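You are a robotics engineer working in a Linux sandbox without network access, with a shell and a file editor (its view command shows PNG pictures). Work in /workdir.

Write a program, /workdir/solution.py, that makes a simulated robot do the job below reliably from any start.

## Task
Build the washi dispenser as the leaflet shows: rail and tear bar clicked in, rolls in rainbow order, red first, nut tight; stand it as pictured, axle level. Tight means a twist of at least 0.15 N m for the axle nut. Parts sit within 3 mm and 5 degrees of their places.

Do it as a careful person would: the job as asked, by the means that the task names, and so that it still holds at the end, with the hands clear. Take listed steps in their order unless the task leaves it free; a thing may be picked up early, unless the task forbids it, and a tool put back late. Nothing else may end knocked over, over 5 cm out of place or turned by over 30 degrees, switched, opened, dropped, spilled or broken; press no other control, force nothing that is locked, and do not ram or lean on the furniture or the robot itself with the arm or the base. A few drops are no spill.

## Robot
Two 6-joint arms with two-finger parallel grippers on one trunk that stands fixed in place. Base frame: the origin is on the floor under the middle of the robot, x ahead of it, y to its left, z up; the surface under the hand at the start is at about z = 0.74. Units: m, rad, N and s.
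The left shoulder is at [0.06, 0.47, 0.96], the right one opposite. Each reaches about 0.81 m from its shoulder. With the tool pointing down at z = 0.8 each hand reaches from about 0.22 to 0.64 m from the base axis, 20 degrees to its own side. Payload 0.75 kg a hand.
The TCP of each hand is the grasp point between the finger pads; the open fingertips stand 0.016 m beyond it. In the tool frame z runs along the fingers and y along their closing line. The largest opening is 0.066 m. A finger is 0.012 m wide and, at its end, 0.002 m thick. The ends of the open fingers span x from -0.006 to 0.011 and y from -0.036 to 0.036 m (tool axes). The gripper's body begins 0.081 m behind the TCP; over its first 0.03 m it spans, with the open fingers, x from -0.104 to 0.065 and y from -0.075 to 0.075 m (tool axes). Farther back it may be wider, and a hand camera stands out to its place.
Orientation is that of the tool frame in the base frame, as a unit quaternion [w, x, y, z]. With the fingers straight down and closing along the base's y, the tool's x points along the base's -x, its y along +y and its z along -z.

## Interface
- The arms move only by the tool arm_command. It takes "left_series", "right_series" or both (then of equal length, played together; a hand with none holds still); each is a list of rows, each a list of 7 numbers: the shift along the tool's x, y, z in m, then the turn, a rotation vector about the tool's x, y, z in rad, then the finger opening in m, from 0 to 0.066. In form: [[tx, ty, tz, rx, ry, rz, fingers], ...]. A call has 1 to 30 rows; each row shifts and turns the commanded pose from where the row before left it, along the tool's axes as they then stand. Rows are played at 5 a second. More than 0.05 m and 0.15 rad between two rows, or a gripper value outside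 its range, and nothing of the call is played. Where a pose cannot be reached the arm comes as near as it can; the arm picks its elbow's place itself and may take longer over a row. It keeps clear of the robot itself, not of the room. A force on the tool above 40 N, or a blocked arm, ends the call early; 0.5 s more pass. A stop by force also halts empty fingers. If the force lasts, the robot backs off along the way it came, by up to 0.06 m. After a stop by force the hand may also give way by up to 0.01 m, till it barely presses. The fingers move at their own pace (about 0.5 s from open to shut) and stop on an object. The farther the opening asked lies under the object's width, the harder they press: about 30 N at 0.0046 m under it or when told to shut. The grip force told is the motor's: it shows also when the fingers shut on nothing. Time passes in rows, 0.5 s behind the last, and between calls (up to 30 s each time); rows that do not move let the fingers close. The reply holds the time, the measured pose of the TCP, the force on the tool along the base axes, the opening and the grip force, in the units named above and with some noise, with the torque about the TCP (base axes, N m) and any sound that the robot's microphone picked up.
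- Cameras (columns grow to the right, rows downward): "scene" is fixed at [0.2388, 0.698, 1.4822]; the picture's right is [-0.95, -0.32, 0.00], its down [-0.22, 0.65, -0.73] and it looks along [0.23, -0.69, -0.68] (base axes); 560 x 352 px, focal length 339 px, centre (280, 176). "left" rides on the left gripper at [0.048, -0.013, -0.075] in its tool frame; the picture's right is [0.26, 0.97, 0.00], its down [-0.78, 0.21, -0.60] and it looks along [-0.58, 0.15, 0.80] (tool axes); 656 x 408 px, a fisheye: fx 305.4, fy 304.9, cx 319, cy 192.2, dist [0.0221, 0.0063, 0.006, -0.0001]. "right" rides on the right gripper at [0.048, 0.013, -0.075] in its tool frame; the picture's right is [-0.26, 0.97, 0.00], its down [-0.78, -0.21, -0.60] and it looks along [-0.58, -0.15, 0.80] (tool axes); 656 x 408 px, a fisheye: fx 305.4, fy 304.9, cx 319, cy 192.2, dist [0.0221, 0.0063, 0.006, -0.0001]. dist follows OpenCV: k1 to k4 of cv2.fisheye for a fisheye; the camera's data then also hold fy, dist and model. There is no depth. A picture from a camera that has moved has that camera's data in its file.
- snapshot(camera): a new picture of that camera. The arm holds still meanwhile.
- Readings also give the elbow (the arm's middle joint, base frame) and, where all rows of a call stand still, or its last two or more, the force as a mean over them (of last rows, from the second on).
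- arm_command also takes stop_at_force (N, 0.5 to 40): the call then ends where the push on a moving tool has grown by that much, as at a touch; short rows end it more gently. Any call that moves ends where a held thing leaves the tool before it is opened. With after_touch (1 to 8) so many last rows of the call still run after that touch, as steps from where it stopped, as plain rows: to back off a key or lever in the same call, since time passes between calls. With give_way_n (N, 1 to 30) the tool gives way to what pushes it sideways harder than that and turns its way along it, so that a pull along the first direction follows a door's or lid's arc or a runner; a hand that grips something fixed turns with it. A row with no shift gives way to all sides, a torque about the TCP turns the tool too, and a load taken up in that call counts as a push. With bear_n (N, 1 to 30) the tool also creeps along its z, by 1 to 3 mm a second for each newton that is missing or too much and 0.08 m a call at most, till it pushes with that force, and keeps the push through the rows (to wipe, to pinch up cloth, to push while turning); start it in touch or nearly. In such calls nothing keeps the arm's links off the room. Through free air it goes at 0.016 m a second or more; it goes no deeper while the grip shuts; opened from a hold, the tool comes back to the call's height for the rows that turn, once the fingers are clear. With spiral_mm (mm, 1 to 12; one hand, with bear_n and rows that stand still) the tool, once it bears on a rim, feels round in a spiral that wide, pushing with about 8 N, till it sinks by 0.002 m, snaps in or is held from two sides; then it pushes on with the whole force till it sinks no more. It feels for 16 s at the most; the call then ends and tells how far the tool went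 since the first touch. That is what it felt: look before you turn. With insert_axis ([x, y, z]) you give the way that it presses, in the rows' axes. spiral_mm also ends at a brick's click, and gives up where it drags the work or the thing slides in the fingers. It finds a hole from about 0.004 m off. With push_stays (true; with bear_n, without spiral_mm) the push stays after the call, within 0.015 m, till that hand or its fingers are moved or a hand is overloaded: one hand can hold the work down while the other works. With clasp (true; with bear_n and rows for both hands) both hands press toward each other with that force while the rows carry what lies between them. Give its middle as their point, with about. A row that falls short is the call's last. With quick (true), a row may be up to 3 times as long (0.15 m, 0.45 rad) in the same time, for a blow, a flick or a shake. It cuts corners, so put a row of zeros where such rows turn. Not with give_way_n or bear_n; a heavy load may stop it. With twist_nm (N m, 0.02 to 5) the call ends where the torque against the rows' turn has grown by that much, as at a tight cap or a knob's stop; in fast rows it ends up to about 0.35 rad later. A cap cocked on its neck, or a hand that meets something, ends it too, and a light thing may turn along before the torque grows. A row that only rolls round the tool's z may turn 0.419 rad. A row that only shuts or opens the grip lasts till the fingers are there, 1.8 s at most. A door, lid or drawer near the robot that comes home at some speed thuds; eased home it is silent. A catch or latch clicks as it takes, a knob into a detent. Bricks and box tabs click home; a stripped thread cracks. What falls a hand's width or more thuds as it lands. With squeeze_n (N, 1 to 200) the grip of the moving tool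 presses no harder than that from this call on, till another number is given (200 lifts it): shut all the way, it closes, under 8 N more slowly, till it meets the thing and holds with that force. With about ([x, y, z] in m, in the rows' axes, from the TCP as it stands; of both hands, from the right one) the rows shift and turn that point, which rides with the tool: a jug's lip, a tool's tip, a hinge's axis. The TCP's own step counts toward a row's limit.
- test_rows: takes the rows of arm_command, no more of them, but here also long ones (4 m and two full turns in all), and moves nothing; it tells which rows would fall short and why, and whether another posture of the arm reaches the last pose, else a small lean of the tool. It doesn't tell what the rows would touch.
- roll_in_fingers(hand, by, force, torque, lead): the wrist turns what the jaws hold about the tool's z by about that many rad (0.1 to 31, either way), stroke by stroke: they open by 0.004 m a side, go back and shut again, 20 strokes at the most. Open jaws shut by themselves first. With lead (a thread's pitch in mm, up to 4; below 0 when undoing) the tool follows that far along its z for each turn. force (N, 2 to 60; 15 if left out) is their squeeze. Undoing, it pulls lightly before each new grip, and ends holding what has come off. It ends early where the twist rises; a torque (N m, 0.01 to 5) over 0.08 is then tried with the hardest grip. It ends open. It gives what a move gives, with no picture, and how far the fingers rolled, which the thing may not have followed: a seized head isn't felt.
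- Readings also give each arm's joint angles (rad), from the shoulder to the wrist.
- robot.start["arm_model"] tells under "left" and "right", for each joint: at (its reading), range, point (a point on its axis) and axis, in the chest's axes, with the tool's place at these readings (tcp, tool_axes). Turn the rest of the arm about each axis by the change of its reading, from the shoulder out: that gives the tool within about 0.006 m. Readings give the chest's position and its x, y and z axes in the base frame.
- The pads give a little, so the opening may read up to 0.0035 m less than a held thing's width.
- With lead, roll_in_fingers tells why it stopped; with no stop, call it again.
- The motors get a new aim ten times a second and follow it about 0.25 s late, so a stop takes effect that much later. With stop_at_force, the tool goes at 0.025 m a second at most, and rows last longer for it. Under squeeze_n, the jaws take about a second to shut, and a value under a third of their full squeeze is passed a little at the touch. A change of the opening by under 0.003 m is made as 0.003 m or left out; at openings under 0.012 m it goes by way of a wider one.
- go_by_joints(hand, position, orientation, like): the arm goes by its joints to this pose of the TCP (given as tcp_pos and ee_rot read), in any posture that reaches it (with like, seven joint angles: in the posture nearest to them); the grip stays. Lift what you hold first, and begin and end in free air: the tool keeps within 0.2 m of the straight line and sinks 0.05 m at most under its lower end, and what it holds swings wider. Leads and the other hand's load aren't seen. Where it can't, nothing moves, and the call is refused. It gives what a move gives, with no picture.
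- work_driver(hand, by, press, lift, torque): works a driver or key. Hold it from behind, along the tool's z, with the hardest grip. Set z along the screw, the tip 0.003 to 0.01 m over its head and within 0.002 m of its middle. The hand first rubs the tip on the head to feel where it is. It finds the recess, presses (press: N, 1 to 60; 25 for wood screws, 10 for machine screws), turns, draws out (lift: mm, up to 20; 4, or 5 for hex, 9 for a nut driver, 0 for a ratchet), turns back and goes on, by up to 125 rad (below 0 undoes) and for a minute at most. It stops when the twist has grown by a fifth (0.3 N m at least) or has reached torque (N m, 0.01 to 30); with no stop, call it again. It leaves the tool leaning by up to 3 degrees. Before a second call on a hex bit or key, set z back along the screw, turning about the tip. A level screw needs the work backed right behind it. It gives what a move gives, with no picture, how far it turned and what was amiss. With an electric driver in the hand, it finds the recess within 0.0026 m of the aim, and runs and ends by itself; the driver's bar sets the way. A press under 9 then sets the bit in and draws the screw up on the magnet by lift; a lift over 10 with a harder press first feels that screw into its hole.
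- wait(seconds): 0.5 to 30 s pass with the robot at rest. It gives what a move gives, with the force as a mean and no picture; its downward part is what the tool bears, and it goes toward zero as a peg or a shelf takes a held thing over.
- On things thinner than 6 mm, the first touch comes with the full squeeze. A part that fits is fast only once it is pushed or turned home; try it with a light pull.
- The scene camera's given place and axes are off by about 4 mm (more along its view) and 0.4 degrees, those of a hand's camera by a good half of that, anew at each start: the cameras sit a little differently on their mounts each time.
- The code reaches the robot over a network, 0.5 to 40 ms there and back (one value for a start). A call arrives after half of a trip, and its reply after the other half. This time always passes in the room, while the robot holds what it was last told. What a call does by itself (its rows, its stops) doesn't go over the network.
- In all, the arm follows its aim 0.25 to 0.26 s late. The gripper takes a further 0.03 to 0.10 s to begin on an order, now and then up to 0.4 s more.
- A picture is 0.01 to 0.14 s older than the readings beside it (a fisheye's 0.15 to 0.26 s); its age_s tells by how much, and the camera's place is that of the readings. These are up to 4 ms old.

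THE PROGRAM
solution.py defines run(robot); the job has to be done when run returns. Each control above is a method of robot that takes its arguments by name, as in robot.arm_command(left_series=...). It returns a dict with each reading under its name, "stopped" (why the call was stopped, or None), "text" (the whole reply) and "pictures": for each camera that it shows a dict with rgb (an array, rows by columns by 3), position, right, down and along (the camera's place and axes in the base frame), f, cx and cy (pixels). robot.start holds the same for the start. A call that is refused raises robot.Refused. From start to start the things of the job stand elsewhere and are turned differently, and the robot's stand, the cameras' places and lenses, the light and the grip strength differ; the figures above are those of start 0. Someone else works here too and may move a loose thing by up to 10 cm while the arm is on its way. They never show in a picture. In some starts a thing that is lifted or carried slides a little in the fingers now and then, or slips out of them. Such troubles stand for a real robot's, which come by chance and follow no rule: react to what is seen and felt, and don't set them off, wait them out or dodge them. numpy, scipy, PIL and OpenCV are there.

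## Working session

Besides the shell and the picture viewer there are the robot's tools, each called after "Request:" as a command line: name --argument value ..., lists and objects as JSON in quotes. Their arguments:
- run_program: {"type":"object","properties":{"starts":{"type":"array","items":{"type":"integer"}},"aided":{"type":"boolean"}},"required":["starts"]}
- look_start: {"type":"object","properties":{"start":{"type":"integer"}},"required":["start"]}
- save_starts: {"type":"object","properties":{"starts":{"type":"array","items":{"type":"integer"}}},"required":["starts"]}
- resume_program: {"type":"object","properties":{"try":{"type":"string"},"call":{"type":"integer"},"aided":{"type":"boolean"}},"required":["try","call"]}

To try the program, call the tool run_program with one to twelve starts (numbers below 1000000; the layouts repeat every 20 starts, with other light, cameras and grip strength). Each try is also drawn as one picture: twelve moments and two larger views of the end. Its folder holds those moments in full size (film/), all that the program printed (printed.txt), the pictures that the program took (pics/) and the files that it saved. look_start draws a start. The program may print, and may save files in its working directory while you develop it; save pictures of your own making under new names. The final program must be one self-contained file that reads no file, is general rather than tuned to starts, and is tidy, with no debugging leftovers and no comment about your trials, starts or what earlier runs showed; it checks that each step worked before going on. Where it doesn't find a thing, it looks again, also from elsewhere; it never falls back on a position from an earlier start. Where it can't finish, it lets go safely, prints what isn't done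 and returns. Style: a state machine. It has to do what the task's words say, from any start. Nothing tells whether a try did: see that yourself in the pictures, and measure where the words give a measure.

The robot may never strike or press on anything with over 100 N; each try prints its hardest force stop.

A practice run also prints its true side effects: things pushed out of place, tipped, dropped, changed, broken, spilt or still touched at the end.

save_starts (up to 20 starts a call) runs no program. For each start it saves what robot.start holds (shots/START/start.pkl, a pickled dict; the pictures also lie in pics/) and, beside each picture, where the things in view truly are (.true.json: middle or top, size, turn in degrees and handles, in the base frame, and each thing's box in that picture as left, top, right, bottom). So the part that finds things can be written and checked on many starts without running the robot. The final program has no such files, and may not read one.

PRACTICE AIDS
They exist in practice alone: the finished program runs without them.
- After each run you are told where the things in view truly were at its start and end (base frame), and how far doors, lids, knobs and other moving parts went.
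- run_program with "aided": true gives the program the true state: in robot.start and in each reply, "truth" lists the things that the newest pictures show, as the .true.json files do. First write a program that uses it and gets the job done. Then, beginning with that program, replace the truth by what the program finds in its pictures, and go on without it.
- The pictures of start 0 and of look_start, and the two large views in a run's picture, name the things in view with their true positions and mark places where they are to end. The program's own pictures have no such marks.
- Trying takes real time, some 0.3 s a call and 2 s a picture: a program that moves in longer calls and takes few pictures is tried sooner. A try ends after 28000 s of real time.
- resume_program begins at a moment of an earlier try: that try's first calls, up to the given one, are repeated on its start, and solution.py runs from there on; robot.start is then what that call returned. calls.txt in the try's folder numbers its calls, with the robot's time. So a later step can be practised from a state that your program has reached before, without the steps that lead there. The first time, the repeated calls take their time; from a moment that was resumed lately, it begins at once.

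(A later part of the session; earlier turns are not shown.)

```bash
cd /workdir && cat dev/harness.py && cat dev/util.py dev/mj.py && ls dev runs
```

```text
import pickle,time,traceback
np.set_printoptions(precision=1,suppress=True,linewidth=200)
NAMES={'dispenser axle':'axle','dispenser parts tray':'parts tray','axle nut':'nut',**{c+' striped washi roll':c for c in RAINBOW}}
LOG=open('log.txt','w')
def log(*a): print(*a,file=LOG,flush=True)
def truth(things):
    out={}
    for t in things:
        n=NAMES.get(t['name'],t['name'])
        if n not in MODELS: continue
        T=pose([*t['centre'][:2],t['foot_top_z'][0]],t['yaw']*DEG*Z)
        out[n]=T@pose([.016,.003,0]) if n in('axle','end plate') else T
    return out
class Spy:
    def __init__(s,r,n=0):
        s.r=r;s.start=r.start;s.Refused=r.Refused;s.n=n;s.T={};s.raw={};s.note(r.start)
    def note(s,o):
        s.T.update(truth(o.get('truth',[])));s.raw.update({NAMES.get(t['name'],t['name']):t for t in o.get('truth',[])})
    def tell(s,n):
        t=s.raw.get(n);return t and '%s %s yaw %s tilt %s z %s'%(n,t['centre'][:2],t['yaw'],t['tilt'],t['foot_top_z'])
    def __getattr__(s,name):
        f=getattr(s.r,name)
        def g(**kw):
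            s.n+=1;o=f(**kw);s.note(o)
            extra=[l for l in o['text'].split('\n') if not l.replace('left','right').startswith(('right_tcp','right_ee','right_force','right_mean','right_wrist','right_grip','right_joint','right_elbow','clock','chest','right joints'))]
            if name!='snapshot' and (extra or o['stopped']): log('   #%d'%s.n,name,extra,o['stopped'])
            return o
        return g
def overlay(pic,fits,s=2):
    im=cv2.resize(np.clip(pic.image,0,255).astype(np.uint8),None,fx=s,fy=s,interpolation=cv2.INTER_CUBIC)
    for f in fits:
        ok=getattr(f,'found',None)
        for i,u in enumerate(f.pixels):
            c=(0,255,0) if ok is not None and len(ok)==len(f.pixels) and ok[i] else (255,0,255)
            cv2.circle(im,(int((u[0]+.5)*s),int((u[1]+.5)*s)),1,c,-1)
    return im
class Lab:
    def __init__(s,robot,ck=None):
        s.r=Spy(robot)
        if ck:
            d=pickle.load(open('/workdir/runs/'+ck,'rb'));s.W=World.__new__(World);s.W.__dict__.update(d['W']);s.r.n=d['n'];s.r.T=d['T']
            s.W.chains={k:Chain(v) for k,v in d['sh'].items()}
        else: s.W=World(robot.start)
        s.L,s.R=[Arm(s.r,s.W,k) for k in SIDES]
        if ck:
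            for a in(s.L,s.R): a.aim,a.plan,a.bias,a.way,a.grip=d[a.side]
    def save(s,tag):
        pickle.dump(dict(W={k:v for k,v in s.W.__dict__.items() if k!='chains'},sh={k:c.shoulder for k,c in s.W.chains.items()},n=s.r.n,T=s.r.T,**{a.side:(a.aim,a.plan,a.bias,a.way,a.grip) for a in(s.L,s.R)}),open(tag+'.pkl','wb'));log('CHECKPOINT',tag,s.r.n)
    def look(s,a,names,tag='',reach=12,**kw):
        p=a.picture();fits=[];out=[]
        for n in names:
            rc=40 if 'tray' in n else reach
            if s.W.parents[n] in SIDES: s.W.loosen(n,spread(.3,.7,inverse(s.W.where(n,s.W.parents[n]))@pose(TIPS)))
            f,_=s.W.fit(p,n,rc);ok=s.W.see(p,n,rc,**kw);fits.append(f);out.append('%s%s %d/%.2f/%.1f'%('' if ok else '!',n,f.count,f.support,f.surprise))
        cv2.imwrite('v%03d_%s.jpg'%(s.r.n,tag),overlay(p,fits)[...,::-1]);log('  look',s.r.n,a.side,tag,*out)
        return p
    def err(s,a,goal,point=TIPS): return (carry(a.tool,point)-carry(goal,point))/MM
    def settle(s,a,goal,point=TIPS,**kw):
        n=s.r.n;e=s.err(a,goal,point);ok=a.settle(goal,point,**kw);log('  settle',e,'->',s.err(a,goal,point),s.r.n-n,ok);return ok
    def view(s,a,target,dist,yaw,tilt=0,up=0.1):
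        T=grip_pose(target,yaw,tilt);cam=T@s.W.mounts[a.side]
        return pose(target-carry(cam,dist*unit(np.array([0,-up,1.]))))@T
    def park(s,a):
        sg=1 if a.side=='left' else -1
        a.swing(grip_pose([.36,.30*sg,.95],-.5*sg))
    def calibrate(s):
        W=s.W
        for k in SIDES: W.see(Picture(k,s.r.start['pictures'][k]),k,30)
        for n,T in s.r.T.items(): W.put(n,T,spread([3,3,.2],[.05,.05,2]) if n not in('foot rail','tear bar') else spread([2,2,.2],2))
        s.park(s.R)
        for a,names in((s.L,['tape tray',*RAINBOW,'axle']),(s.R,['parts tray','end plate','axle','nut','foot rail','tear bar'])):
            c=W.where(names[0])[:3,3];b=a.bearing(c)
            for dy,tilt,dist in((0,0,.34),(1.1,0,.34),(-1.1,0,.34),(0,-.4,.28),(0,.25,.42)):
                g=s.view(a,c,dist,b+dy,tilt,0);g[2,3]=max(g[2,3],.91)
                if a.reaches(g): a.swing(g);s.look(a,[n for n in names if W.knows(n)],'cal')
            s.park(a);x=W.state[W.slots[a.side]];log(a.side,x[:6]/DEG,x[6:12]*100,x[12:15]*1000,x[15:18]/DEG)
def run(robot):
    try: main(robot)
    except Exception: log(traceback.format_exc());print('EXC')

def pick(S,a,n,grasp,opening,squeeze=200,hover=40,lift=45,also=(),support=.4):
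    W=S.W;a.grip=opening
    a.swing(raised(grasp(),hover));S.look(a,[*also,n],'hover',support=support)
    a.move(raised(grasp(),5),step=15);S.settle(a,grasp());S.look(a,[n],'grasp',support=support)
    if length(a.miss(grasp()))>1.5: S.settle(a,grasp())
    a.fingers(0,squeeze);log('width',a.opening,a.reply[a.side+'_grip_force'])
    H=W.where(n,a.side);at=carry(inverse(W.where(n))@grasp(),TIPS);H=pose((TIPS-carry(H,at))*Y)@H
    W.put(n,H,spread(1,2,pose(at)),a.side);log('inhand',carry(H,at)/MM)
    a.move(raised(a.planned,lift),step=6)
    if n in('foot rail','tear bar'): return
    S.look(a,[n],'held',support=support);log(S.r.tell(n),'inhand',carry(W.where(n,a.side),at)/MM,W.doubt(n,a.side)/MM,'lean',W.where(n)[:2,2]/DEG)
def rel(S,a,n,at): T=S.W.where(n,'axle');return np.round((T[:3,3]-at)/MM,2).tolist(),np.round(np.r_[T[:2,2],yaw_of(T)]/DEG,1).tolist(),a.reply[a.side+'_force']
def thread(S,a,n,at,yaw,high=40,depth=2,hover=True,force=2.5):
    W=S.W
    def goal(h): return W.where('axle')@pose(at+h*MM*Z,yaw*Z)@inverse(W.where(n,a.side))
    if hover:
        W.loosen('axle',spread([2,2,.1],[.01,.01,1]))
        a.swing(pose(-.05*heading(a.bearing(W.where('axle')[:3,3])))@goal(high));S.look(a,['axle',n],'before')
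        a.move(goal(high),goal(8));S.look(a,['axle',n],'over');log(rel(S,a,n,at))
        S.settle(a,goal(2.5),W.where(n,a.side)[:3,3],within=1.4);S.look(a,['axle',n],'near');log(rel(S,a,n,at))
    a.hop(goal(0));log('hop',rel(S,a,n,at))
    for F in a.press(goal(0),[force]): log('press',rel(S,a,n,at))
    for i in range(6):
        S.look(a,['axle',n],'hop');log(rel(S,a,n,at),S.r.tell(n),S.r.tell('axle'))
        if rel(S,a,n,at)[0][2]<-depth: return goal
        a.rub(spiral(goal(0),1.5),force);log('rub',rel(S,a,n,at))
    raise Setback('no entry')
def rod(S,n,at):
    W,R=S.W,S.R
    pick(S,R,n,lambda:grip_pose(carry(W.where(n),.084*Z),yaw_of(W.where('parts tray'))+np.pi/2),.03,lift=58,also=['parts tray'])
    yaw=np.pi if n=='tear bar' else yaw_of(grip_pose(0*Z,-np.pi/2)@W.where(n,'right'))
    S.save(n.split()[1]+'held')
    def spot(h): return W.where('axle')@pose([-.038,.006,PLATE_THICK+h*MM],yaw*Z)@inverse(W.where(n,'right'))
    W.loosen('axle',spread([2,2,.1],[.01,.01,1]))
    R.swing(pose(-.06*heading(R.bearing(W.where('axle')[:3,3])))@spot(55));S.look(R,['axle'],'before')
    R.move(spot(55),spot(22));k=S.r.n;S.save('spot');R.feel(spot(0),30);log('felt',S.r.n-k,R.miss(spot(0)),R.reply['right_force'])
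    W.loosen(n,spread([0,0,10],0));S.look(R,['axle'],'touch');W.touch(n,'axle',PLATE_THICK);S.look(R,[n],'touch',support=.4)
    def goal(h): return W.where('axle')@pose(at+(9+h)*MM*Z,yaw*Z)@inverse(W.where(n,'right'))
    R.move(raised(R.planned,7),goal(7),step=8)
    S.settle(R,goal(2.5),W.where(n,'right')[:3,3],within=1.5);S.look(R,['axle',n],'near');log(rel(S,R,n,at+PLATE_THICK*Z))
    goal=thread(S,R,n,at+PLATE_THICK*Z,yaw,hover=False)
    for F in R.press(goal(-6),(3,4,0)): log(F,rel(S,R,n,at))
    R.fingers(.022);W.put(n,pose(at+3*MM*Z),spread([.2,.2,1],2),'axle')
    R.move(raised(R.planned,30),step=8);S.look(R,['axle',n],'free');log(rel(S,R,n,at),S.r.tell(n))
    yaw=yaw_of(W.where('axle'))-(np.pi/2 if n=='foot rail' else 0);R.grip=.003
    g=grip_pose(carry(W.where(n),.111*Z),yaw);R.swing(raised(g,7));S.settle(R,g)
    g=grip_pose(carry(W.where('axle'),at+.111*Z),yaw)
    for F in R.press(g,(2,3,5,8,11,14,17,20,23,26,29)):
        log(F,R.miss(g),R.reply['right_force'])
        if 'snap' in R.reply['text'] or R.miss(g)[2]<-5: break
    list(R.press(g,(F/2,0)));R.move(raised(g,50));S.look(R,['axle',n],'done');log(S.r.tell(n),S.r.tell('axle'))
    S.save(n.split()[1]+'in')
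def base(S):
    W,R=S.W,S.R
    A=W.where('axle');site=pose([.35,-.02,TABLE],85*DEG*Z)
    turn=wrap(yaw_of(site)-yaw_of(A));yaw=R.bearing(A[:3,3])-turn/2
    pick(S,R,'axle',lambda:grip_pose(carry(W.where('axle'),.085*Z),yaw),.05,hover=60,lift=25)
    g=site@inverse(W.where('axle','right'))
    R.swing(raised(g,25));R.move(raised(g,8));R.hop(raised(g,-1));log('down',S.err(R,g))
    R.fingers(.05);T=W.where('axle');W.put('axle',pose([*T[:2,3],TABLE],yaw_of(T)*Z),spread([2,2,.1],[.05,.05,2]))
    R.move(raised(g,70));S.look(R,['axle'],'placed');log(S.r.tell('axle'),W.where('axle')[:3,3]/MM,yaw_of(W.where('axle'))/DEG)
    S.save('base')
def roll(S,i):
    W,L=S.W,S.L;n=RAINBOW[i]
    pick(S,L,n,lambda:grip_pose(carry(W.where(n),.004*Z),L.bearing(W.where(n)[:3,3])),.056,12,also=['tape tray'])
    L.move(raised(L.planned,100))
    yaw=yaw_of(inverse(W.where('axle'))@grip_pose(0*Z,L.bearing(W.where('axle')[:3,3]))@W.where(n,'left'))
    goal=thread(S,L,n,AXLE_TOP*Z,yaw,depth=3.5)
    low=max(9+15*i+2,26)-101
    L.move(goal(low),step=6);log('low',low,rel(S,L,n,AXLE_TOP*Z));S.look(L,[],'low');log(S.r.tell(n),S.r.tell('axle'))
    L.fingers(.054);W.put(n,pose((9+15*i)*MM*Z),spread([.7,.7,1],.5),'axle');W.loosen('axle',spread([2,2,.1],[.01,.01,1]))
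    L.move(goal(40),step=12);S.look(L,['axle',n],'done');log(S.r.tell(n),S.r.tell('axle'));S.save(n)


def held(S,a,n,tag='held'):
    import copy
    W=S.W;p=a.picture();H=W.where(n,a.side);about=inverse(H)@pose(TIPS);best=None
    for k,(slide,cov) in enumerate([(0,spread(.3,.7,about))]+[(d,spread([2,.5,2],[2,8,2],about)) for d in(0,4,8,12)]):
        V=copy.deepcopy(W);V.anchors[n]=pose(slide*MM*Z)@V.anchors[n];V.loosen(n,cov);f,_=V.fit(p,n,20)
        if best is None or f.support>best[0]: best=(f.support,V,f,k)
        if f.support>.8: break
    W.__dict__.update(best[1].__dict__);W.see(p,n,20,.5);cv2.imwrite('v%03d_%s.jpg'%(S.r.n,tag),overlay(p,[best[2]])[...,::-1])
    D=W.where(n,a.side)@inverse(H);log('  held',S.r.n,n,best[3],'%.2f'%best[0],(carry(D,TIPS)-TIPS)/MM,turn_of(D)/DEG)
def plate(S):
    W,R,L=S.W,S.R,S.L;n='end plate';A=W.where('axle');ALL=['axle','purple','foot rail','tear bar']
    R.grip=.066;R.swing(grip_pose(carry(A,[-.05,-.003,.15]),yaw_of(A)));S.look(R,ALL,'base')
    W.loosen(n,spread([3,3,.1],[.01,.01,2]))
    pick(S,R,n,lambda:grip_pose(carry(W.where(n),[-.010,-.003,-.008]),yaw_of(W.where(n))),.066,lift=30,hover=130)
    R.move(raised(R.planned,110))
    L.grip=.066;L.swing(S.view(L,carry(A,.07*Z),.30,L.bearing(A[:3,3]),25*DEG,-.05));S.look(L,ALL,'obs');S.save('plateheld')
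    def goal(h): return W.where('axle')@pose(h*MM*Z)@inverse(W.where(n,'right'))
    def check(tag):
        held(S,R,n);W.loosen('axle',spread([.3,.3,.05],[.01,.01,.2]));S.look(L,[*ALL,n],tag,support=.4);log(tag,rel(S,R,n,0*Z),S.r.tell(n),S.r.tell('axle'))
    R.swing(goal(150));check('high')
    R.move(goal(132));check('over');S.settle(R,goal(124.5),W.where(n,'right')[:3,3]);check('near');S.save('platenear')
    R.hop(goal(121));list(R.press(goal(121),[2]));check('press')
    for i in range(4):
        if rel(S,R,n,0*Z)[0][2]<118.5: break
        R.rub(spiral(goal(121),2),2);check('rub')
    R.move(goal(111),step=2);check('stud');list(R.press(goal(111),[2]));check('press')
    for i in range(4):
        if rel(S,R,n,0*Z)[0][2]<106.5: break
        R.rub([turned(a*DEG*Z,W.where('axle')[:3,3])@goal(111) for a in(0,.5,1,1.5,2,1,0,-.5,-1,-1.5,-2,-1,0,0)],2);check('twist')
    R.feel(goal(101),12);check('down');list(R.press(goal(101),[0]))
    R.fingers(.066);W.put(n,pose(AXLE_TOP*Z),spread([.3,.3,.5],.3),'axle');R.move(raised(R.planned,60),step=10);S.look(R,[n,*ALL],'done');S.look(L,[n,*ALL],'done');log(W.where(n,'axle')[:3,3]/MM,S.r.tell(n));S.save('plate')
def nut(S):
    W,R,L=S.W,S.R,S.L;n='nut';A=W.where('axle');ALL=['axle','end plate','foot rail','tear bar']
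    W.loosen(n,spread([3,3,.1],[.01,.01,2]));W.loosen('parts tray',spread([3,3,.1],[.01,.01,2]))
    pick(S,R,n,lambda:grip_pose(carry(W.where(n),.0015*Z),1.4)@pose(TIPS*X),.036,lift=30,hover=60,also=['parts tray'])
    R.move(raised(R.planned,110))
    yaw=yaw_of(inverse(A)@grip_pose(0*Z,R.bearing(A[:3,3])+1.2)@W.where(n,'right'))
    def goal(h): return W.where('axle')@pose(h*MM*Z,yaw*Z)@inverse(W.where(n,'right'))
    def check(tag):
        held(S,R,n);W.loosen('axle',spread([.3,.3,.05],[.01,.01,.2]));S.look(R,['end plate'],tag);S.look(L,[*ALL,n],tag,support=.4);log(tag,rel(S,R,n,0*Z),S.r.tell(n),S.r.tell('axle'))
    R.swing(goal(150));check('high')
    R.move(goal(132));S.settle(R,goal(124.5),W.where(n,'right')[:3,3]);check('near');S.save('nutnear')
    R.hop(goal(121));list(R.press(goal(121),[2]));check('press');S.save('nuton')
import sys,pickle,json,time,glob
sys.path.insert(0,'/workdir/dev')
from sol import *
np.set_printoptions(precision=3,suppress=True,linewidth=200)
NAMES={'dispenser axle':'axle','dispenser parts tray':'parts tray','axle nut':'nut',**{c+' striped washi roll':c for c in RAINBOW}}
def truth(things):
    out={}
    for t in things:
        n=NAMES.get(t['name'],t['name'])
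        if n not in MODELS: continue
        T=pose([*t['centre'][:2],t['foot_top_z'][0]],t['yaw']*DEG*Z)
        out[n]=T@pose([.016,.003,0]) if n in('axle','end plate') else T
    return out
def start_truth(s):
    return truth([t for c in('scene','left','right') for t in json.load(open(f'/workdir/shots/{s}/pics/000_{c}.true.json'))['things']])
def overlay(pic,fits,s=2,box=None,text=None):
    im=cv2.resize(np.clip(pic.image,0,255).astype(np.uint8),None,fx=s,fy=s,interpolation=cv2.INTER_CUBIC)
    for f in fits:
        ok=getattr(f,'found',None)
        for i,u in enumerate(f.pixels):
            c=(0,255,0) if ok is not None and len(ok)==len(f.pixels) and ok[i] else (255,0,255)
            cv2.circle(im,(int((u[0]+.5)*s),int((u[1]+.5)*s)),1 if s>1 else 0,c,-1)
    if box: im=np.ascontiguousarray(im[int(box[1]*s):int(box[3]*s),int(box[0]*s):int(box[2]*s)])
    if text: cv2.putText(im,text,(4,im.shape[0]-8),0,.5,(255,255,255),1)
    return im
def sheet(ims,name='a',cols=3):
    ims=list(ims)
    while len(ims)%cols: ims.append(ims[0]*0)
    cv2.imwrite(f'/workdir/view/{name}.png',np.vstack([np.hstack(ims[i:i+cols]) for i in range(0,len(ims),cols)])[...,::-1])
def plot(series,name='a',w=1100,h=150,cols=1):
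    """series: list of (title,[curves]) ; curve = y or (x,y)"""
    ims=[];C=[(255,60,60),(0,160,0),(60,60,255),(200,150,0),(200,0,200),(0,170,170)]
    for title,curves in series:
        im=np.full((h,w,3),255,np.uint8);cs=[(np.arange(len(c)),np.array(c)) if not isinstance(c,tuple) else tuple(map(np.array,c)) for c in curves]
        x0,x1=min(c[0].min() for c in cs),max(c[0].max() for c in cs);y0,y1=min(c[1].min() for c in cs),max(c[1].max() for c in cs)+1e-9
        f=lambda x,y:np.c_[40+(x-x0)/(x1-x0+1e-9)*(w-50),h-8-(y-y0)/(y1-y0)*(h-16)].astype(np.int32)
        if y0<0<y1: cv2.polylines(im,[f(np.array([x0,x1]),np.zeros(2))],False,(200,200,200))
        for c,col in zip(cs,C*5):
            P=f(*c);cv2.polylines(im,[P],False,col,1,cv2.LINE_AA)
            for p in P: cv2.circle(im,tuple(map(int,p)),1,col,-1)
        cv2.putText(im,'%.1f  %s'%(y1,title),(0,12),0,.4,(0,0,0));cv2.putText(im,'%.1f'%y0,(0,h-4),0,.4,(0,0,0));cv2.putText(im,'%.1f..%.1f'%(x0,x1),(w-110,h-4),0,.4,(0,0,0));im[-1]=0;ims.append(im)
    sheet(ims,name,cols)
import sys,glob,cv2,numpy as np
# usage: mj.py dir cols scale x0,y0,x1,y1(in 1x px or -) patterns...
d,cols,sc,box=sys.argv[1],int(sys.argv[2]),float(sys.argv[3]),sys.argv[4]
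ims=[]
for pat in sys.argv[5:]:
    for f in sorted(glob.glob(f'/workdir/runs/{d}*/{pat}*')):
        im=cv2.imread(f)
        if im is None: continue
        k=2 if f.endswith('jpg') else 1
        if box!='-':
            b=[int(v)*k for v in box.split(',')];im=im[b[1]:b[3],b[0]:b[2]]
        im=cv2.resize(im,None,fx=sc/k,fy=sc/k,interpolation=cv2.INTER_AREA if sc<k else cv2.INTER_CUBIC)
        if ims: im=cv2.resize(im,ims[0].shape[1::-1])
        cv2.putText(im,f.split('_start')[1][:-4],(3,12),0,.42,(0,255,255),1);ims.append(im)
while len(ims)%cols: ims.append(ims[0]*0)
cv2.imwrite('/workdir/view/a.png',np.vstack([np.hstack(ims[i:i+cols]) for i in range(0,len(ims),cols)]))
dev:
a.py
an1.py
an10.py
an2.py
an3.py
an4.py
an5.py
an6.py
an7.py
an8.py
an9.py
base0.py
e1.py
e2.py
e3.py
e4.py
harness.py
kin.py
kq.py
mj.py
mont.py
poses1.pkl
poses13.pkl
poses7.pkl
sol.py
t1.py
tab.py
tab2.py
util.py
vis0.py

runs:
002_start1
003_start0
004_start16
005_start1
005_start13
005_start7
006_start13
007_start16
007_start36
008_start13
008_start6
009_start13
010_start13
011_start13
012_start13
013_start13
014_start13
015_start13
016_start13
017_start13
018_start13
019_start13
```

```bash
cd /workdir && cat runs/019_start13/log.txt && ls runs/019_start13 runs/019_start13/film && cat runs/018_start13/log.txt | tail -50
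```

```text
  look 349 right  end plate 78/0.87/2.3
  look 350 left  axle 55/1.00/0.7 end plate 65/0.65/3.4
([-0.86, 0.05, 101.82], [-4.7, -1.9, -0.3], [-0.8, -1.1, -3.5])
  look 352 right hover parts tray 35/1.00/0.4 nut 58/0.84/0.5
  settle [-0.2  0.5  6.5] -> [ 0.1 -0.5  0.7] 1 None
  look 355 right grasp nut 58/0.84/0.6
width 0.0228 25.4
inhand [ 3.9 -0.7 16.3]
  look 358 right held nut 46/0.80/0.7
nut [0.496, -0.282] yaw -133.0 tilt 0 z [0.775, 0.786] inhand [ 4.  -0.8 16.2] [ 0.3  0.2  0.4 19.3 17.6 36.6] lean [2.  0.6]
  held 361 nut 1 0.79 [-0.1  0.   0.2] [ 2.6  1.8 -0.1]
  look 362 right high end plate 42/0.64/1.3
  look 363 left high axle 57/1.00/1.4 end plate 65/0.52/1.3 !foot rail 15/0.53/0.3 tear bar 66/0.95/0.5 nut 32/0.81/1.1
high ([-2.35, -1.48, 147.96], [-0.6, 2.1, -174.5], [-6.0, -8.6, -2.4]) nut [0.349, -0.024] yaw -87.0 tilt 1 z [0.888, 0.9] axle [0.35, -0.038] yaw 87.0 tilt 0 z [0.74, 0.861]
  settle [ 0.2 -0.9  6.6] -> [ 0.8 -0.4 -0.7] 1 None
  held 366 nut 0 0.80 [-0.1 -0.1  0.2] [0.6 0.1 0. ]
  look 367 right near !end plate 42/0.50/1.9
  look 368 left near axle 58/0.98/0.8 !end plate 65/0.22/0.7 !foot rail 7/0.00/0.0 tear bar 66/0.91/0.4 nut 50/0.74/0.6
near ([-0.45, -0.72, 123.55], [-0.3, 0.5, -174.3], [1.0, 0.2, 1.8]) nut [0.348, -0.022] yaw -87.0 tilt 1 z [0.864, 0.875] axle [0.35, -0.038] yaw 87.0 tilt 0 z [0.74, 0.861]
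CHECKPOINT nutnear 368
  held 371 nut 1 0.81 [ 0.  -0.1 -0.1] [0.5 1.  0.1]
  look 372 right press !end plate 42/0.55/2.0
  look 373 left press axle 58/1.00/0.9 !end plate 60/0.25/0.8 !foot rail 0/0.00/0.0 tear bar 66/0.94/0.7 nut 51/0.82/0.7
press ([-1.0, 0.56, 117.15], [1.1, 0.6, -174.0], [-2.0, -4.6, 0.0]) nut [0.347, -0.023] yaw -86.0 tilt 2 z [0.857, 0.869] axle [0.349, -0.038] yaw 87.0 tilt 0 z [0.74, 0.861]
CHECKPOINT nuton 373
  look 375 left turn axle 57/1.00/2.0
turn ([-1.72, 0.98, 116.77], [2.7, -0.3, 151.5], [-3.4, -4.3, -0.3]) [0.09, -0.02, 0.09] 0.0228 j6 -0.61 nut [0.346, -0.023] yaw -121.0 tilt 2 z [0.856, 0.869] axle [0.349, -0.039] yaw 88.0 tilt 0 z [0.74, 0.861] end plate [0.349, -0.039] yaw 89.0 tilt 7 z [0.834, 0.856]
  look 377 left turn axle 57/1.00/1.9
turn ([-1.66, 0.95, 116.64], [3.2, -1.7, 117.2], [0.4, 0.3, 0.9]) [-0.07, 0.08, 0.04] 0.0228 j6 -0.02 nut [0.347, -0.023] yaw -155.0 tilt 1 z [0.856, 0.868] axle [0.349, -0.039] yaw 89.0 tilt 1 z [0.74, 0.862] end plate [0.349, -0.039] yaw 89.0 tilt 7 z [0.834, 0.856]
  look 379 left turn axle 57/1.00/2.6
turn ([-1.06, 1.68, 116.0], [2.8, -3.3, 82.5], [2.9, 4.1, 3.0]) [0.04, 0.02, 0.07] 0.0228 j6 0.59 nut [0.346, -0.022] yaw 170.0 tilt 1 z [0.856, 0.868] axle [0.348, -0.038] yaw 87.0 tilt 1 z [0.74, 0.862] end plate [0.348, -0.039] yaw 88.0 tilt 7 z [0.835, 0.856]
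  look 381 left turn axle 57/0.70/2.5
turn ([-1.3, 2.57, 115.71], [2.0, -4.6, 48.6], [1.0, 1.0, 3.4]) [0.12, 0.04, 0.08] 0.0228 j6 1.18 nut [0.346, -0.023] yaw 136.0 tilt 1 z [0.856, 0.867] axle [0.347, -0.04] yaw 84.0 tilt 1 z [0.74, 0.862] end plate [0.347, -0.04] yaw 85.0 tilt 6 z [0.835, 0.856]
CHECKPOINT turned 381
   #382 roll_in_fingers ['fingers rolled: 1.187', 'strokes: 4'] None
  look 383 left roll axle 64/0.89/3.5
roll ([-2.62, 0.61, 109.44], [-1.5, -5.4, -32.4], [1.4, 3.8, 1.1]) [-0.07, -0.01, 0.01] 0.066 j6 2.58 nut [0.346, -0.021] yaw 28.0 tilt 0 z [0.855, 0.866] axle [0.348, -0.037] yaw 87.0 tilt 0 z [0.74, 0.861] end plate [0.348, -0.037] yaw 88.0 tilt 6 z [0.835, 0.855]
runs/019_start13:
calls.txt
film
film.png
log.txt
nutnear.pkl
nuton.pkl
pics
printed.txt
solution.py
turned.pkl
v349_.jpg
v350_.jpg
v352_hover.jpg
v355_grasp.jpg
v358_held.jpg
v361_held.jpg
v362_high.jpg
v363_high.jpg
v366_held.jpg
v367_near.jpg
v368_near.jpg
v371_held.jpg
v372_press.jpg
v373_press.jpg
v375_turn.jpg
v377_turn.jpg
v379_turn.jpg
v381_turn.jpg
v383_roll.jpg

runs/019_start13/film:
00_444s.png
01_468s.png
02_468s.png
03_498s.png
04_498s.png
05_524s.png
06_524s.png
07_553s.png
08_553s.png
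09_630s.png
10_630s.png
11_630s.png
  held 321 end plate 0 0.74 [-0.  -0.1 -0.1] [-0.4  0.2 -0.2]
  look 322 left rub axle 71/0.83/1.4 purple 43/0.79/0.6 !foot rail 2/0.00/0.0 tear bar 61/0.97/1.2 end plate 84/0.68/0.8
rub ([0.27, 0.25, 117.22], [0.2, 0.1, -0.3], [6.0, 10.0, -0.9]) end plate [0.35, -0.037] yaw 86.0 tilt 0 z [0.857, 0.867] axle [0.35, -0.038] yaw 87.0 tilt 0 z [0.74, 0.861]
  held 324 end plate 0 0.73 [-0. -0. -0.] [-0.5  0.1 -0.1]
  look 325 left stud axle 63/0.84/0.9 purple 28/0.79/0.1 !foot rail 0/0.00/0.0 tear bar 57/0.93/0.5 end plate 74/0.72/0.8
stud ([0.73, 0.61, 111.23], [-0.0, -0.1, 0.0], [-0.7, 0.3, 1.8]) end plate [0.35, -0.037] yaw 87.0 tilt 0 z [0.851, 0.861] axle [0.35, -0.038] yaw 87.0 tilt 0 z [0.74, 0.861]
  held 327 end plate 0 0.70 [ 0.  -0.  -0.1] [-0.3  0.2 -0.1]
  look 328 left press axle 58/0.90/1.0 purple 23/0.57/0.3 !foot rail 0/0.00/0.0 tear bar 54/0.96/0.7 end plate 72/0.65/0.6
press ([-0.18, 0.61, 108.62], [0.4, -0.2, -0.2], [-0.3, -0.2, 1.3]) end plate [0.35, -0.038] yaw 87.0 tilt 1 z [0.848, 0.858] axle [0.35, -0.038] yaw 87.0 tilt 0 z [0.74, 0.861]
  held 330 end plate 0 0.73 [-0.  -0.  -0.1] [-0.4  0.  -0.1]
  look 331 left twist axle 62/0.90/0.3 purple 28/0.79/0.3 !foot rail 0/0.00/0.0 tear bar 57/0.96/0.8 end plate 70/0.69/0.9
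twist ([0.36, -0.67, 111.6], [-0.1, 0.1, -0.4], [-4.6, -7.2, -0.4]) end plate [0.351, -0.037] yaw 87.0 tilt 0 z [0.851, 0.861] axle [0.35, -0.038] yaw 87.0 tilt 0 z [0.74, 0.861]
  held 333 end plate 0 0.71 [-0. -0.  0.] [-0.4  0.2 -0.2]
  look 334 left twist axle 63/0.92/1.3 purple 28/0.79/0.5 !foot rail 0/0.00/0.0 tear bar 57/0.98/0.5 end plate 72/0.72/1.1
twist ([0.37, -0.29, 111.12], [-0.2, 0.1, 0.0], [-1.8, -2.2, -0.6]) end plate [0.351, -0.038] yaw 87.0 tilt 0 z [0.852, 0.861] axle [0.35, -0.038] yaw 87.0 tilt 0 z [0.74, 0.861]
  held 336 end plate 1 0.75 [ 0.  -0.  -0.1] [-0.5  0.2 -0.3]
  look 337 left twist axle 60/0.93/1.2 purple 26/0.58/0.5 !foot rail 0/0.00/0.0 tear bar 55/0.93/0.5 end plate 72/0.71/0.9
twist ([-0.98, 0.42, 109.29], [0.3, -0.4, 0.0], [-3.4, -3.1, -1.1]) end plate [0.35, -0.039] yaw 87.0 tilt 1 z [0.849, 0.859] axle [0.35, -0.038] yaw 87.0 tilt 0 z [0.74, 0.861]
  held 339 end plate 0 0.72 [ 0.  -0.  -0.1] [-0.4  0.2 -0.1]
  look 340 left twist axle 58/0.91/0.7 purple 26/0.62/0.4 !foot rail 0/0.00/0.0 tear bar 56/0.98/0.4 end plate 69/0.71/1.0
twist ([-0.59, -0.67, 109.4], [0.1, 0.1, -0.1], [-4.4, -7.3, -0.8]) end plate [0.351, -0.039] yaw 87.0 tilt 0 z [0.849, 0.859] axle [0.35, -0.038] yaw 87.0 tilt 0 z [0.74, 0.861]
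  held 342 end plate 0 0.74 [ 0.1  0.  -0.1] [-0.5  0.3 -0.3]
  look 343 left down axle 58/0.91/0.6 purple 28/0.61/0.1 !foot rail 0/0.00/0.0 tear bar 56/0.96/0.4 end plate 69/0.75/1.0
down ([-0.4, -0.34, 110.49], [0.4, 0.3, 0.1], [-5.6, -7.5, -1.1]) end plate [0.351, -0.039] yaw 87.0 tilt 0 z [0.85, 0.86] axle [0.35, -0.038] yaw 87.0 tilt 0 z [0.74, 0.861]
  look 347 right done end plate 93/0.76/3.0 !axle 0/0.00/0.0 !purple 0/0.00/0.0 !foot rail 14/0.50/1.3 !tear bar 0/0.00/0.0
  look 348 left done !end plate 105/0.16/0.8 axle 57/0.96/1.1 !purple 0/0.00/0.0 !foot rail 13/0.38/0.3 tear bar 64/0.94/0.7
[  0.2  -0.1 101. ] end plate [0.35, -0.039] yaw 87.0 tilt 7 z [0.834, 0.856]
CHECKPOINT plate 348
  look 350 right hover parts tray 34/1.00/0.4 nut 58/0.84/0.6
  settle [-0.6  0.8  6.9] -> [-0.4  0.5 -0.2] 2 None
  look 354 right grasp nut 58/0.76/0.6
width 0.0228 26.0
inhand [ 4.6 -0.7 15.3]
  look 357 right held nut 48/0.81/1.4
nut [0.496, -0.281] yaw -132.0 tilt 0 z [0.775, 0.787] inhand [ 4.6 -0.8 15.3] [ 0.3  0.2  0.4 21.1 17.2 37. ] lean [0.7 3.1]
  held 360 nut 3 0.70 [-0.3 -0.1  1. ] [-0.   1.8  0. ]
  look 361 right high end plate 47/0.64/1.5
  look 362 left high axle 57/0.98/1.4 !end plate 88/0.14/0.1 !foot rail 13/0.23/0.2 tear bar 64/0.91/0.7 nut 28/0.64/1.6
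high ([-1.16, -1.45, 146.61], [0.1, 0.9, -174.3], [-5.2, -8.6, -0.6]) nut [0.349, -0.024] yaw -93.0 tilt 2 z [0.886, 0.898] axle [0.35, -0.038] yaw 87.0 tilt 0 z [0.74, 0.861]
  settle [-0.7  0.1  5.8] -> [ 0.1 -0.7  0.5] 3 None
  held 367 nut 0 0.74 [ 0.  -0.1 -0. ] [0.2 0.3 0. ]
  look 368 right near !end plate 41/0.54/0.8
  look 369 left near axle 58/1.00/0.9 !end plate 100/0.21/1.1 !foot rail 6/0.00/0.0 tear bar 64/0.94/0.4 nut 45/0.80/1.2
near ([-0.92, -0.02, 124.9], [-0.7, -0.7, -174.2], [-0.4, -0.2, 1.8]) nut [0.348, -0.023] yaw -93.0 tilt 3 z [0.864, 0.877] axle [0.35, -0.038] yaw 87.0 tilt 0 z [0.74, 0.861]
CHECKPOINT nutnear 369
  held 372 nut 0 0.85 [-0.  -0.1 -0. ] [ 0.7 -0.2 -0. ]
  look 373 right press !end plate 52/0.42/0.7
  look 374 left press axle 57/1.00/1.5 !end plate 92/0.22/1.1 !foot rail 4/0.00/0.0 tear bar 64/0.92/0.6 nut 47/0.81/1.7
press ([-0.11, -1.79, 120.54], [-1.0, 0.2, -174.1], [4.3, 5.5, 8.6]) nut [0.35, -0.022] yaw -93.0 tilt 2 z [0.86, 0.872] axle [0.35, -0.038] yaw 87.0 tilt 0 z [0.74, 0.861]
CHECKPOINT nuton 374
```

View /workdir/start0/pics/000_scene.png

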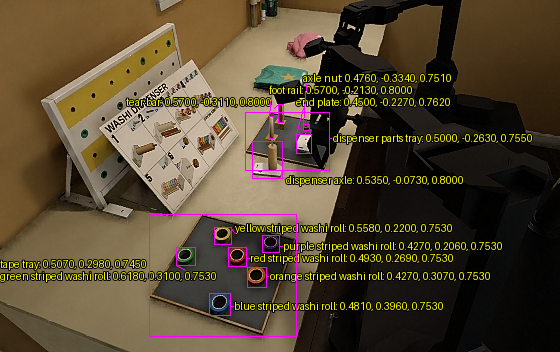

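```bash
cd /workdir && python3 dev/mj.py 019_start13 3 2.0 200,60,440,320 v350 v368 v373 v377 v381 v383 && tail -12 runs/019_start13/calls.txt | cut -c1-300
```

```text
372 546.3 s snapshot
373 546.4 s snapshot
374 548.1 s arm_command
375 548.1 s snapshot
376 549.7 s arm_command
377 549.8 s snapshot
378 551.4 s arm_command
379 551.4 s snapshot
380 553.1 s arm_command
381 553.1 s snapshot
382 630.0 s roll_in_fingers
383 630.1 s snapshot
```

View /workdir/view/a.png

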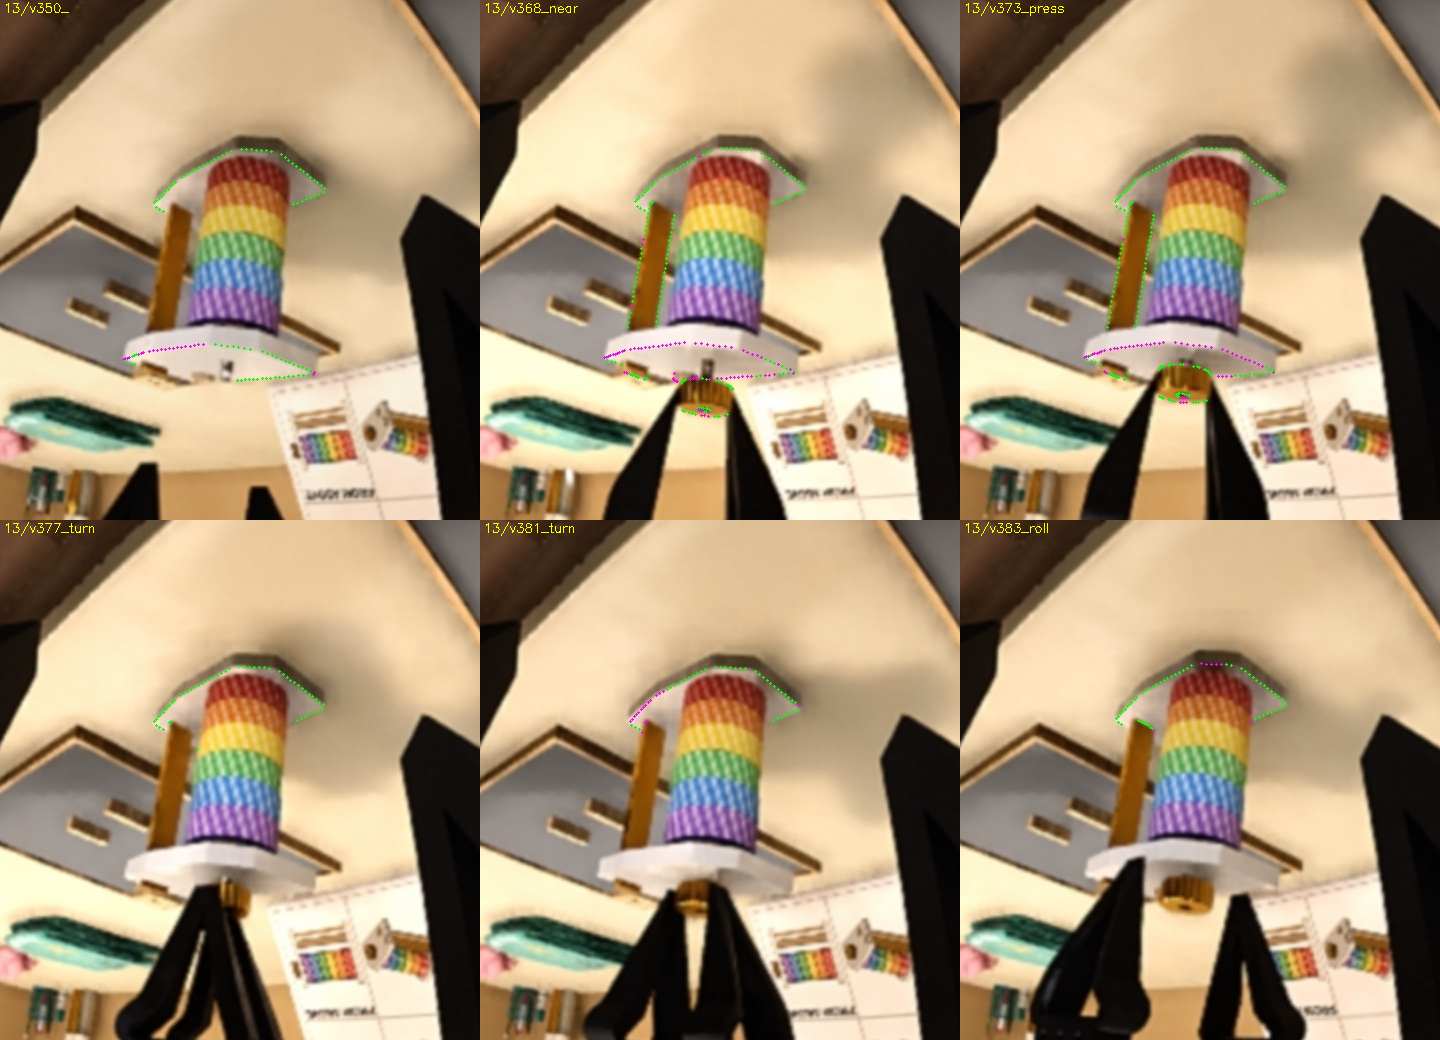

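```bash
cd /workdir && cat dev/tab2.py | head -30; OMP_NUM_THREADS=1 python3 dev/tab2.py; python3 -c "
import json
d=json.load(open('shots/0/pics/000_scene.true.json'))
for t in d['things']: print({k:v for k,v in t.items() if k!='box'})
print(d.keys())"
```

```text
from util import *
SL=np.array([.06,.47]);SR=np.array([.06,-.47])
for s in range(20):
    T=start_truth(s)
    def d(n,S): return length(T[n][:2,3]-S) if n in T else np.nan
    def p(n): return '(%.3f %.3f %4.0f)'%(*T[n][:2,3],yaw_of(T[n])/DEG) if n in T else '-'
    nut=carry(inverse(T['parts tray']),T['nut'][:3,3])*1000 if 'nut' in T else [np.nan]*3
    print(s,'ax',p('axle'),'L%.2f R%.2f'%(d('axle',SL),d('axle',SR)),'pt',p('parts tray'),'tt',p('tape tray'),'rail %.2f bar %.2f pl %.2f nut %.2f'%(d('foot rail',SR),d('tear bar',SR),d('end plate',SR),d('nut',SR)),'(%.0f %.0f)'%tuple(nut[:2]),'rolls %.2f-%.2f'%(np.nanmin([d(c,SL) for c in RAINBOW]),np.nanmax([d(c,SL) for c in RAINBOW])))
0 ax (0.520 -0.079 -170) L0.72 R0.60 pt (0.500 -0.263  -90) tt (0.507 0.298  -90) rail 0.57 bar 0.53 pl 0.45 nut 0.44 (71 -24) rolls 0.40-0.58
1 ax (0.382 -0.078  158) L0.64 R0.51 pt (0.435 -0.318  -94) tt (0.422 0.227  -92) rail 0.49 bar 0.45 pl 0.37 nut 0.45 (-39 27) rolls 0.29-0.56
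2 ax (0.558 0.023  -24) L0.67 R0.70 pt (0.434 -0.223  -86) tt (0.438 0.292 -102) rail 0.53 bar 0.49 pl 0.42 nut 0.29 (157 -110) rolls 0.30-0.53
3 ax (0.467 0.058  -21) L0.58 R0.67 pt (0.394 -0.211  -97) tt (0.401 0.261  -93) rail 0.51 bar 0.45 pl 0.41 nut 0.47 (65 106) rolls 0.35-0.47
4 ax (0.547 -0.038    6) L0.70 R0.65 pt (0.488 -0.303  -83) tt (0.492 0.205  -90) rail 0.54 bar 0.52 pl 0.42 nut 0.56 (110 113) rolls 0.41-0.59
5 ax (0.534 -0.063   83) L0.71 R0.62 pt (0.492 -0.302  -99) tt (0.468 0.149  -86) rail 0.55 bar 0.50 pl 0.43 nut 0.48 (14 29) rolls 0.47-0.63
6 ax (0.418 0.057   22) L0.55 R0.64 pt (0.374 -0.310  -91) tt (0.400 0.267  -95) rail 0.44 bar 0.40 pl 0.32 nut 0.37 (-113 -71) rolls 0.32-0.50
7 ax (0.298 -0.025  105) L0.55 R0.50 pt (0.389 -0.278  -90) tt (0.397 0.320  -84) rail 0.47 bar 0.42 pl 0.35 nut 0.44 (-86 17) rolls 0.23-0.49
8 ax (0.409 0.028   88) L0.56 R0.61 pt (0.439 -0.272  -96) tt (0.429 0.258  -83) rail 0.51 bar 0.47 pl 0.40 nut 0.50 (-104 11) rolls 0.32-0.53
9 ax (0.357 -0.031  -74) L0.58 R0.53 pt (0.397 -0.234  -97) tt (0.396 0.331  -97) rail 0.50 bar 0.44 pl 0.39 nut 0.52 (-34 111) rolls 0.28-0.46
10 ax (0.430 -0.029  -27) L0.62 R0.58 pt (0.405 -0.259  -91) tt (0.395 0.305  -90) rail 0.49 bar 0.44 pl 0.38 nut 0.35 (-46 -112) rolls 0.25-0.48
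11 ax (0.562 -0.042  -37) L0.72 R0.66 pt (0.491 -0.284  -95) tt (0.483 0.335  -91) rail 0.55 bar 0.51 pl 0.44 nut 0.49 (-5 26) rolls 0.36-0.53
12 ax (0.359 -0.045  -53) L0.60 R0.52 pt (0.449 -0.325  -95) tt (0.445 0.255  -90) rail 0.50 bar 0.46 pl 0.38 nut 0.42 (67 31) rolls 0.35-0.54
13 ax (0.357 -0.058  -35) L0.61 R0.51 pt (0.438 -0.269  -91) tt (0.433 0.223  -96) rail 0.51 bar 0.47 pl 0.40 nut 0.48 (13 60) rolls 0.35-0.59
14 ax (0.525 -0.042  -49) L0.69 R0.63 pt (0.436 -0.272  -97) tt (0.429 0.288  -98) rail 0.51 bar 0.46 pl 0.40 nut 0.41 (-103 -121) rolls 0.34-0.54
15 ax (0.416 0.018   21) L0.58 R0.60 pt (0.433 -0.272  -83) tt (0.424 0.257  -84) rail 0.51 bar 0.48 pl 0.39 nut 0.47 (-41 39) rolls 0.28-0.53
16 ax (0.278 0.062  136) L0.46 R0.58 pt (0.351 -0.265  -91) tt (0.344 0.299  -85) rail 0.44 bar 0.39 pl 0.33 nut 0.39 (89 86) rolls 0.25-0.43
17 ax (0.527 0.005  -92) L0.66 R0.67 pt (0.448 -0.262  -92) tt (0.413 0.251  -93) rail 0.53 bar 0.48 pl 0.41 nut 0.57 (-98 94) rolls 0.32-0.50
18 ax (0.525 -0.043 -131) L0.69 R0.63 pt (0.482 -0.290  -82) tt (0.478 0.283  -88) rail 0.54 bar 0.52 pl 0.42 nut 0.47 (107 26) rolls 0.41-0.53
19 ax (0.371 0.024 -115) L0.54 R0.58 pt (0.446 -0.237  -92) tt (0.458 0.289  -90) rail 0.54 bar 0.49 pl 0.42 nut 0.46 (99 58) rolls 0.37-0.58
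{'name': 'dispenser axle', 'centre': [0.535, -0.073, 0.8], 'size': [0.092, 0.056, 0.121], 'yaw': -170.0, 'tilt': 0, 'foot_top_z': [0.74, 0.861]}
{'name': 'red striped washi roll', 'centre': [0.493, 0.269, 0.753], 'size': [0.044, 0.044, 0.015], 'yaw': 5.0, 'tilt': 0, 'foot_top_z': [0.746, 0.761]}
{'name': 'orange striped washi roll', 'centre': [0.427, 0.307, 0.753], 'size': [0.044, 0.044, 0.015], 'yaw': -69.0, 'tilt': 0, 'foot_top_z': [0.746, 0.761]}
{'name': 'yellow striped washi roll', 'centre': [0.558, 0.22, 0.753], 'size': [0.044, 0.044, 0.015], 'yaw': 90.0, 'tilt': 0, 'foot_top_z': [0.746, 0.761]}
{'name': 'green striped washi roll', 'centre': [0.618, 0.31, 0.753], 'size': [0.044, 0.044, 0.015], 'yaw': 14.0, 'tilt': 0, 'foot_top_z': [0.746, 0.761]}
{'name': 'blue striped washi roll', 'centre': [0.481, 0.396, 0.753], 'size': [0.044, 0.044, 0.015], 'yaw': -123.0, 'tilt': 0, 'foot_top_z': [0.746, 0.761]}
{'name': 'purple striped washi roll', 'centre': [0.427, 0.206, 0.753], 'size': [0.044, 0.044, 0.015], 'yaw': 68.0, 'tilt': 0, 'foot_top_z': [0.746, 0.761]}
{'name': 'end plate', 'centre': [0.45, -0.227, 0.762], 'size': [0.092, 0.056, 0.009], 'yaw': -90.0, 'tilt': 0, 'foot_top_z': [0.758, 0.767]}
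{'name': 'tear bar', 'centre': [0.57, -0.311, 0.8], 'size': [0.004, 0.016, 0.108], 'yaw': -90.0, 'tilt': 1, 'foot_top_z': [0.746, 0.854]}
{'name': 'foot rail', 'centre': [0.57, -0.213, 0.8], 'size': [0.012, 0.012, 0.108], 'yaw': -90.0, 'tilt': 0, 'foot_top_z': [0.746, 0.854]}
{'name': 'axle nut', 'centre': [0.476, -0.334, 0.751], 'size': [0.024, 0.024, 0.011], 'yaw': -134.0, 'tilt': 0, 'foot_top_z': [0.746, 0.757]}
{'name': 'dispenser parts tray', 'centre': [0.5, -0.263, 0.755], 'size': [0.26, 0.28, 0.031], 'yaw': -90.0, 'tilt': 0, 'foot_top_z': [0.74, 0.771]}
{'name': 'tape tray', 'centre': [0.507, 0.298, 0.745], 'size': [0.26, 0.28, 0.011], 'yaw': -90.0, 'tilt': 0, 'foot_top_z': [0.74, 0.751]}
dict_keys(['time_s', 'things'])
```

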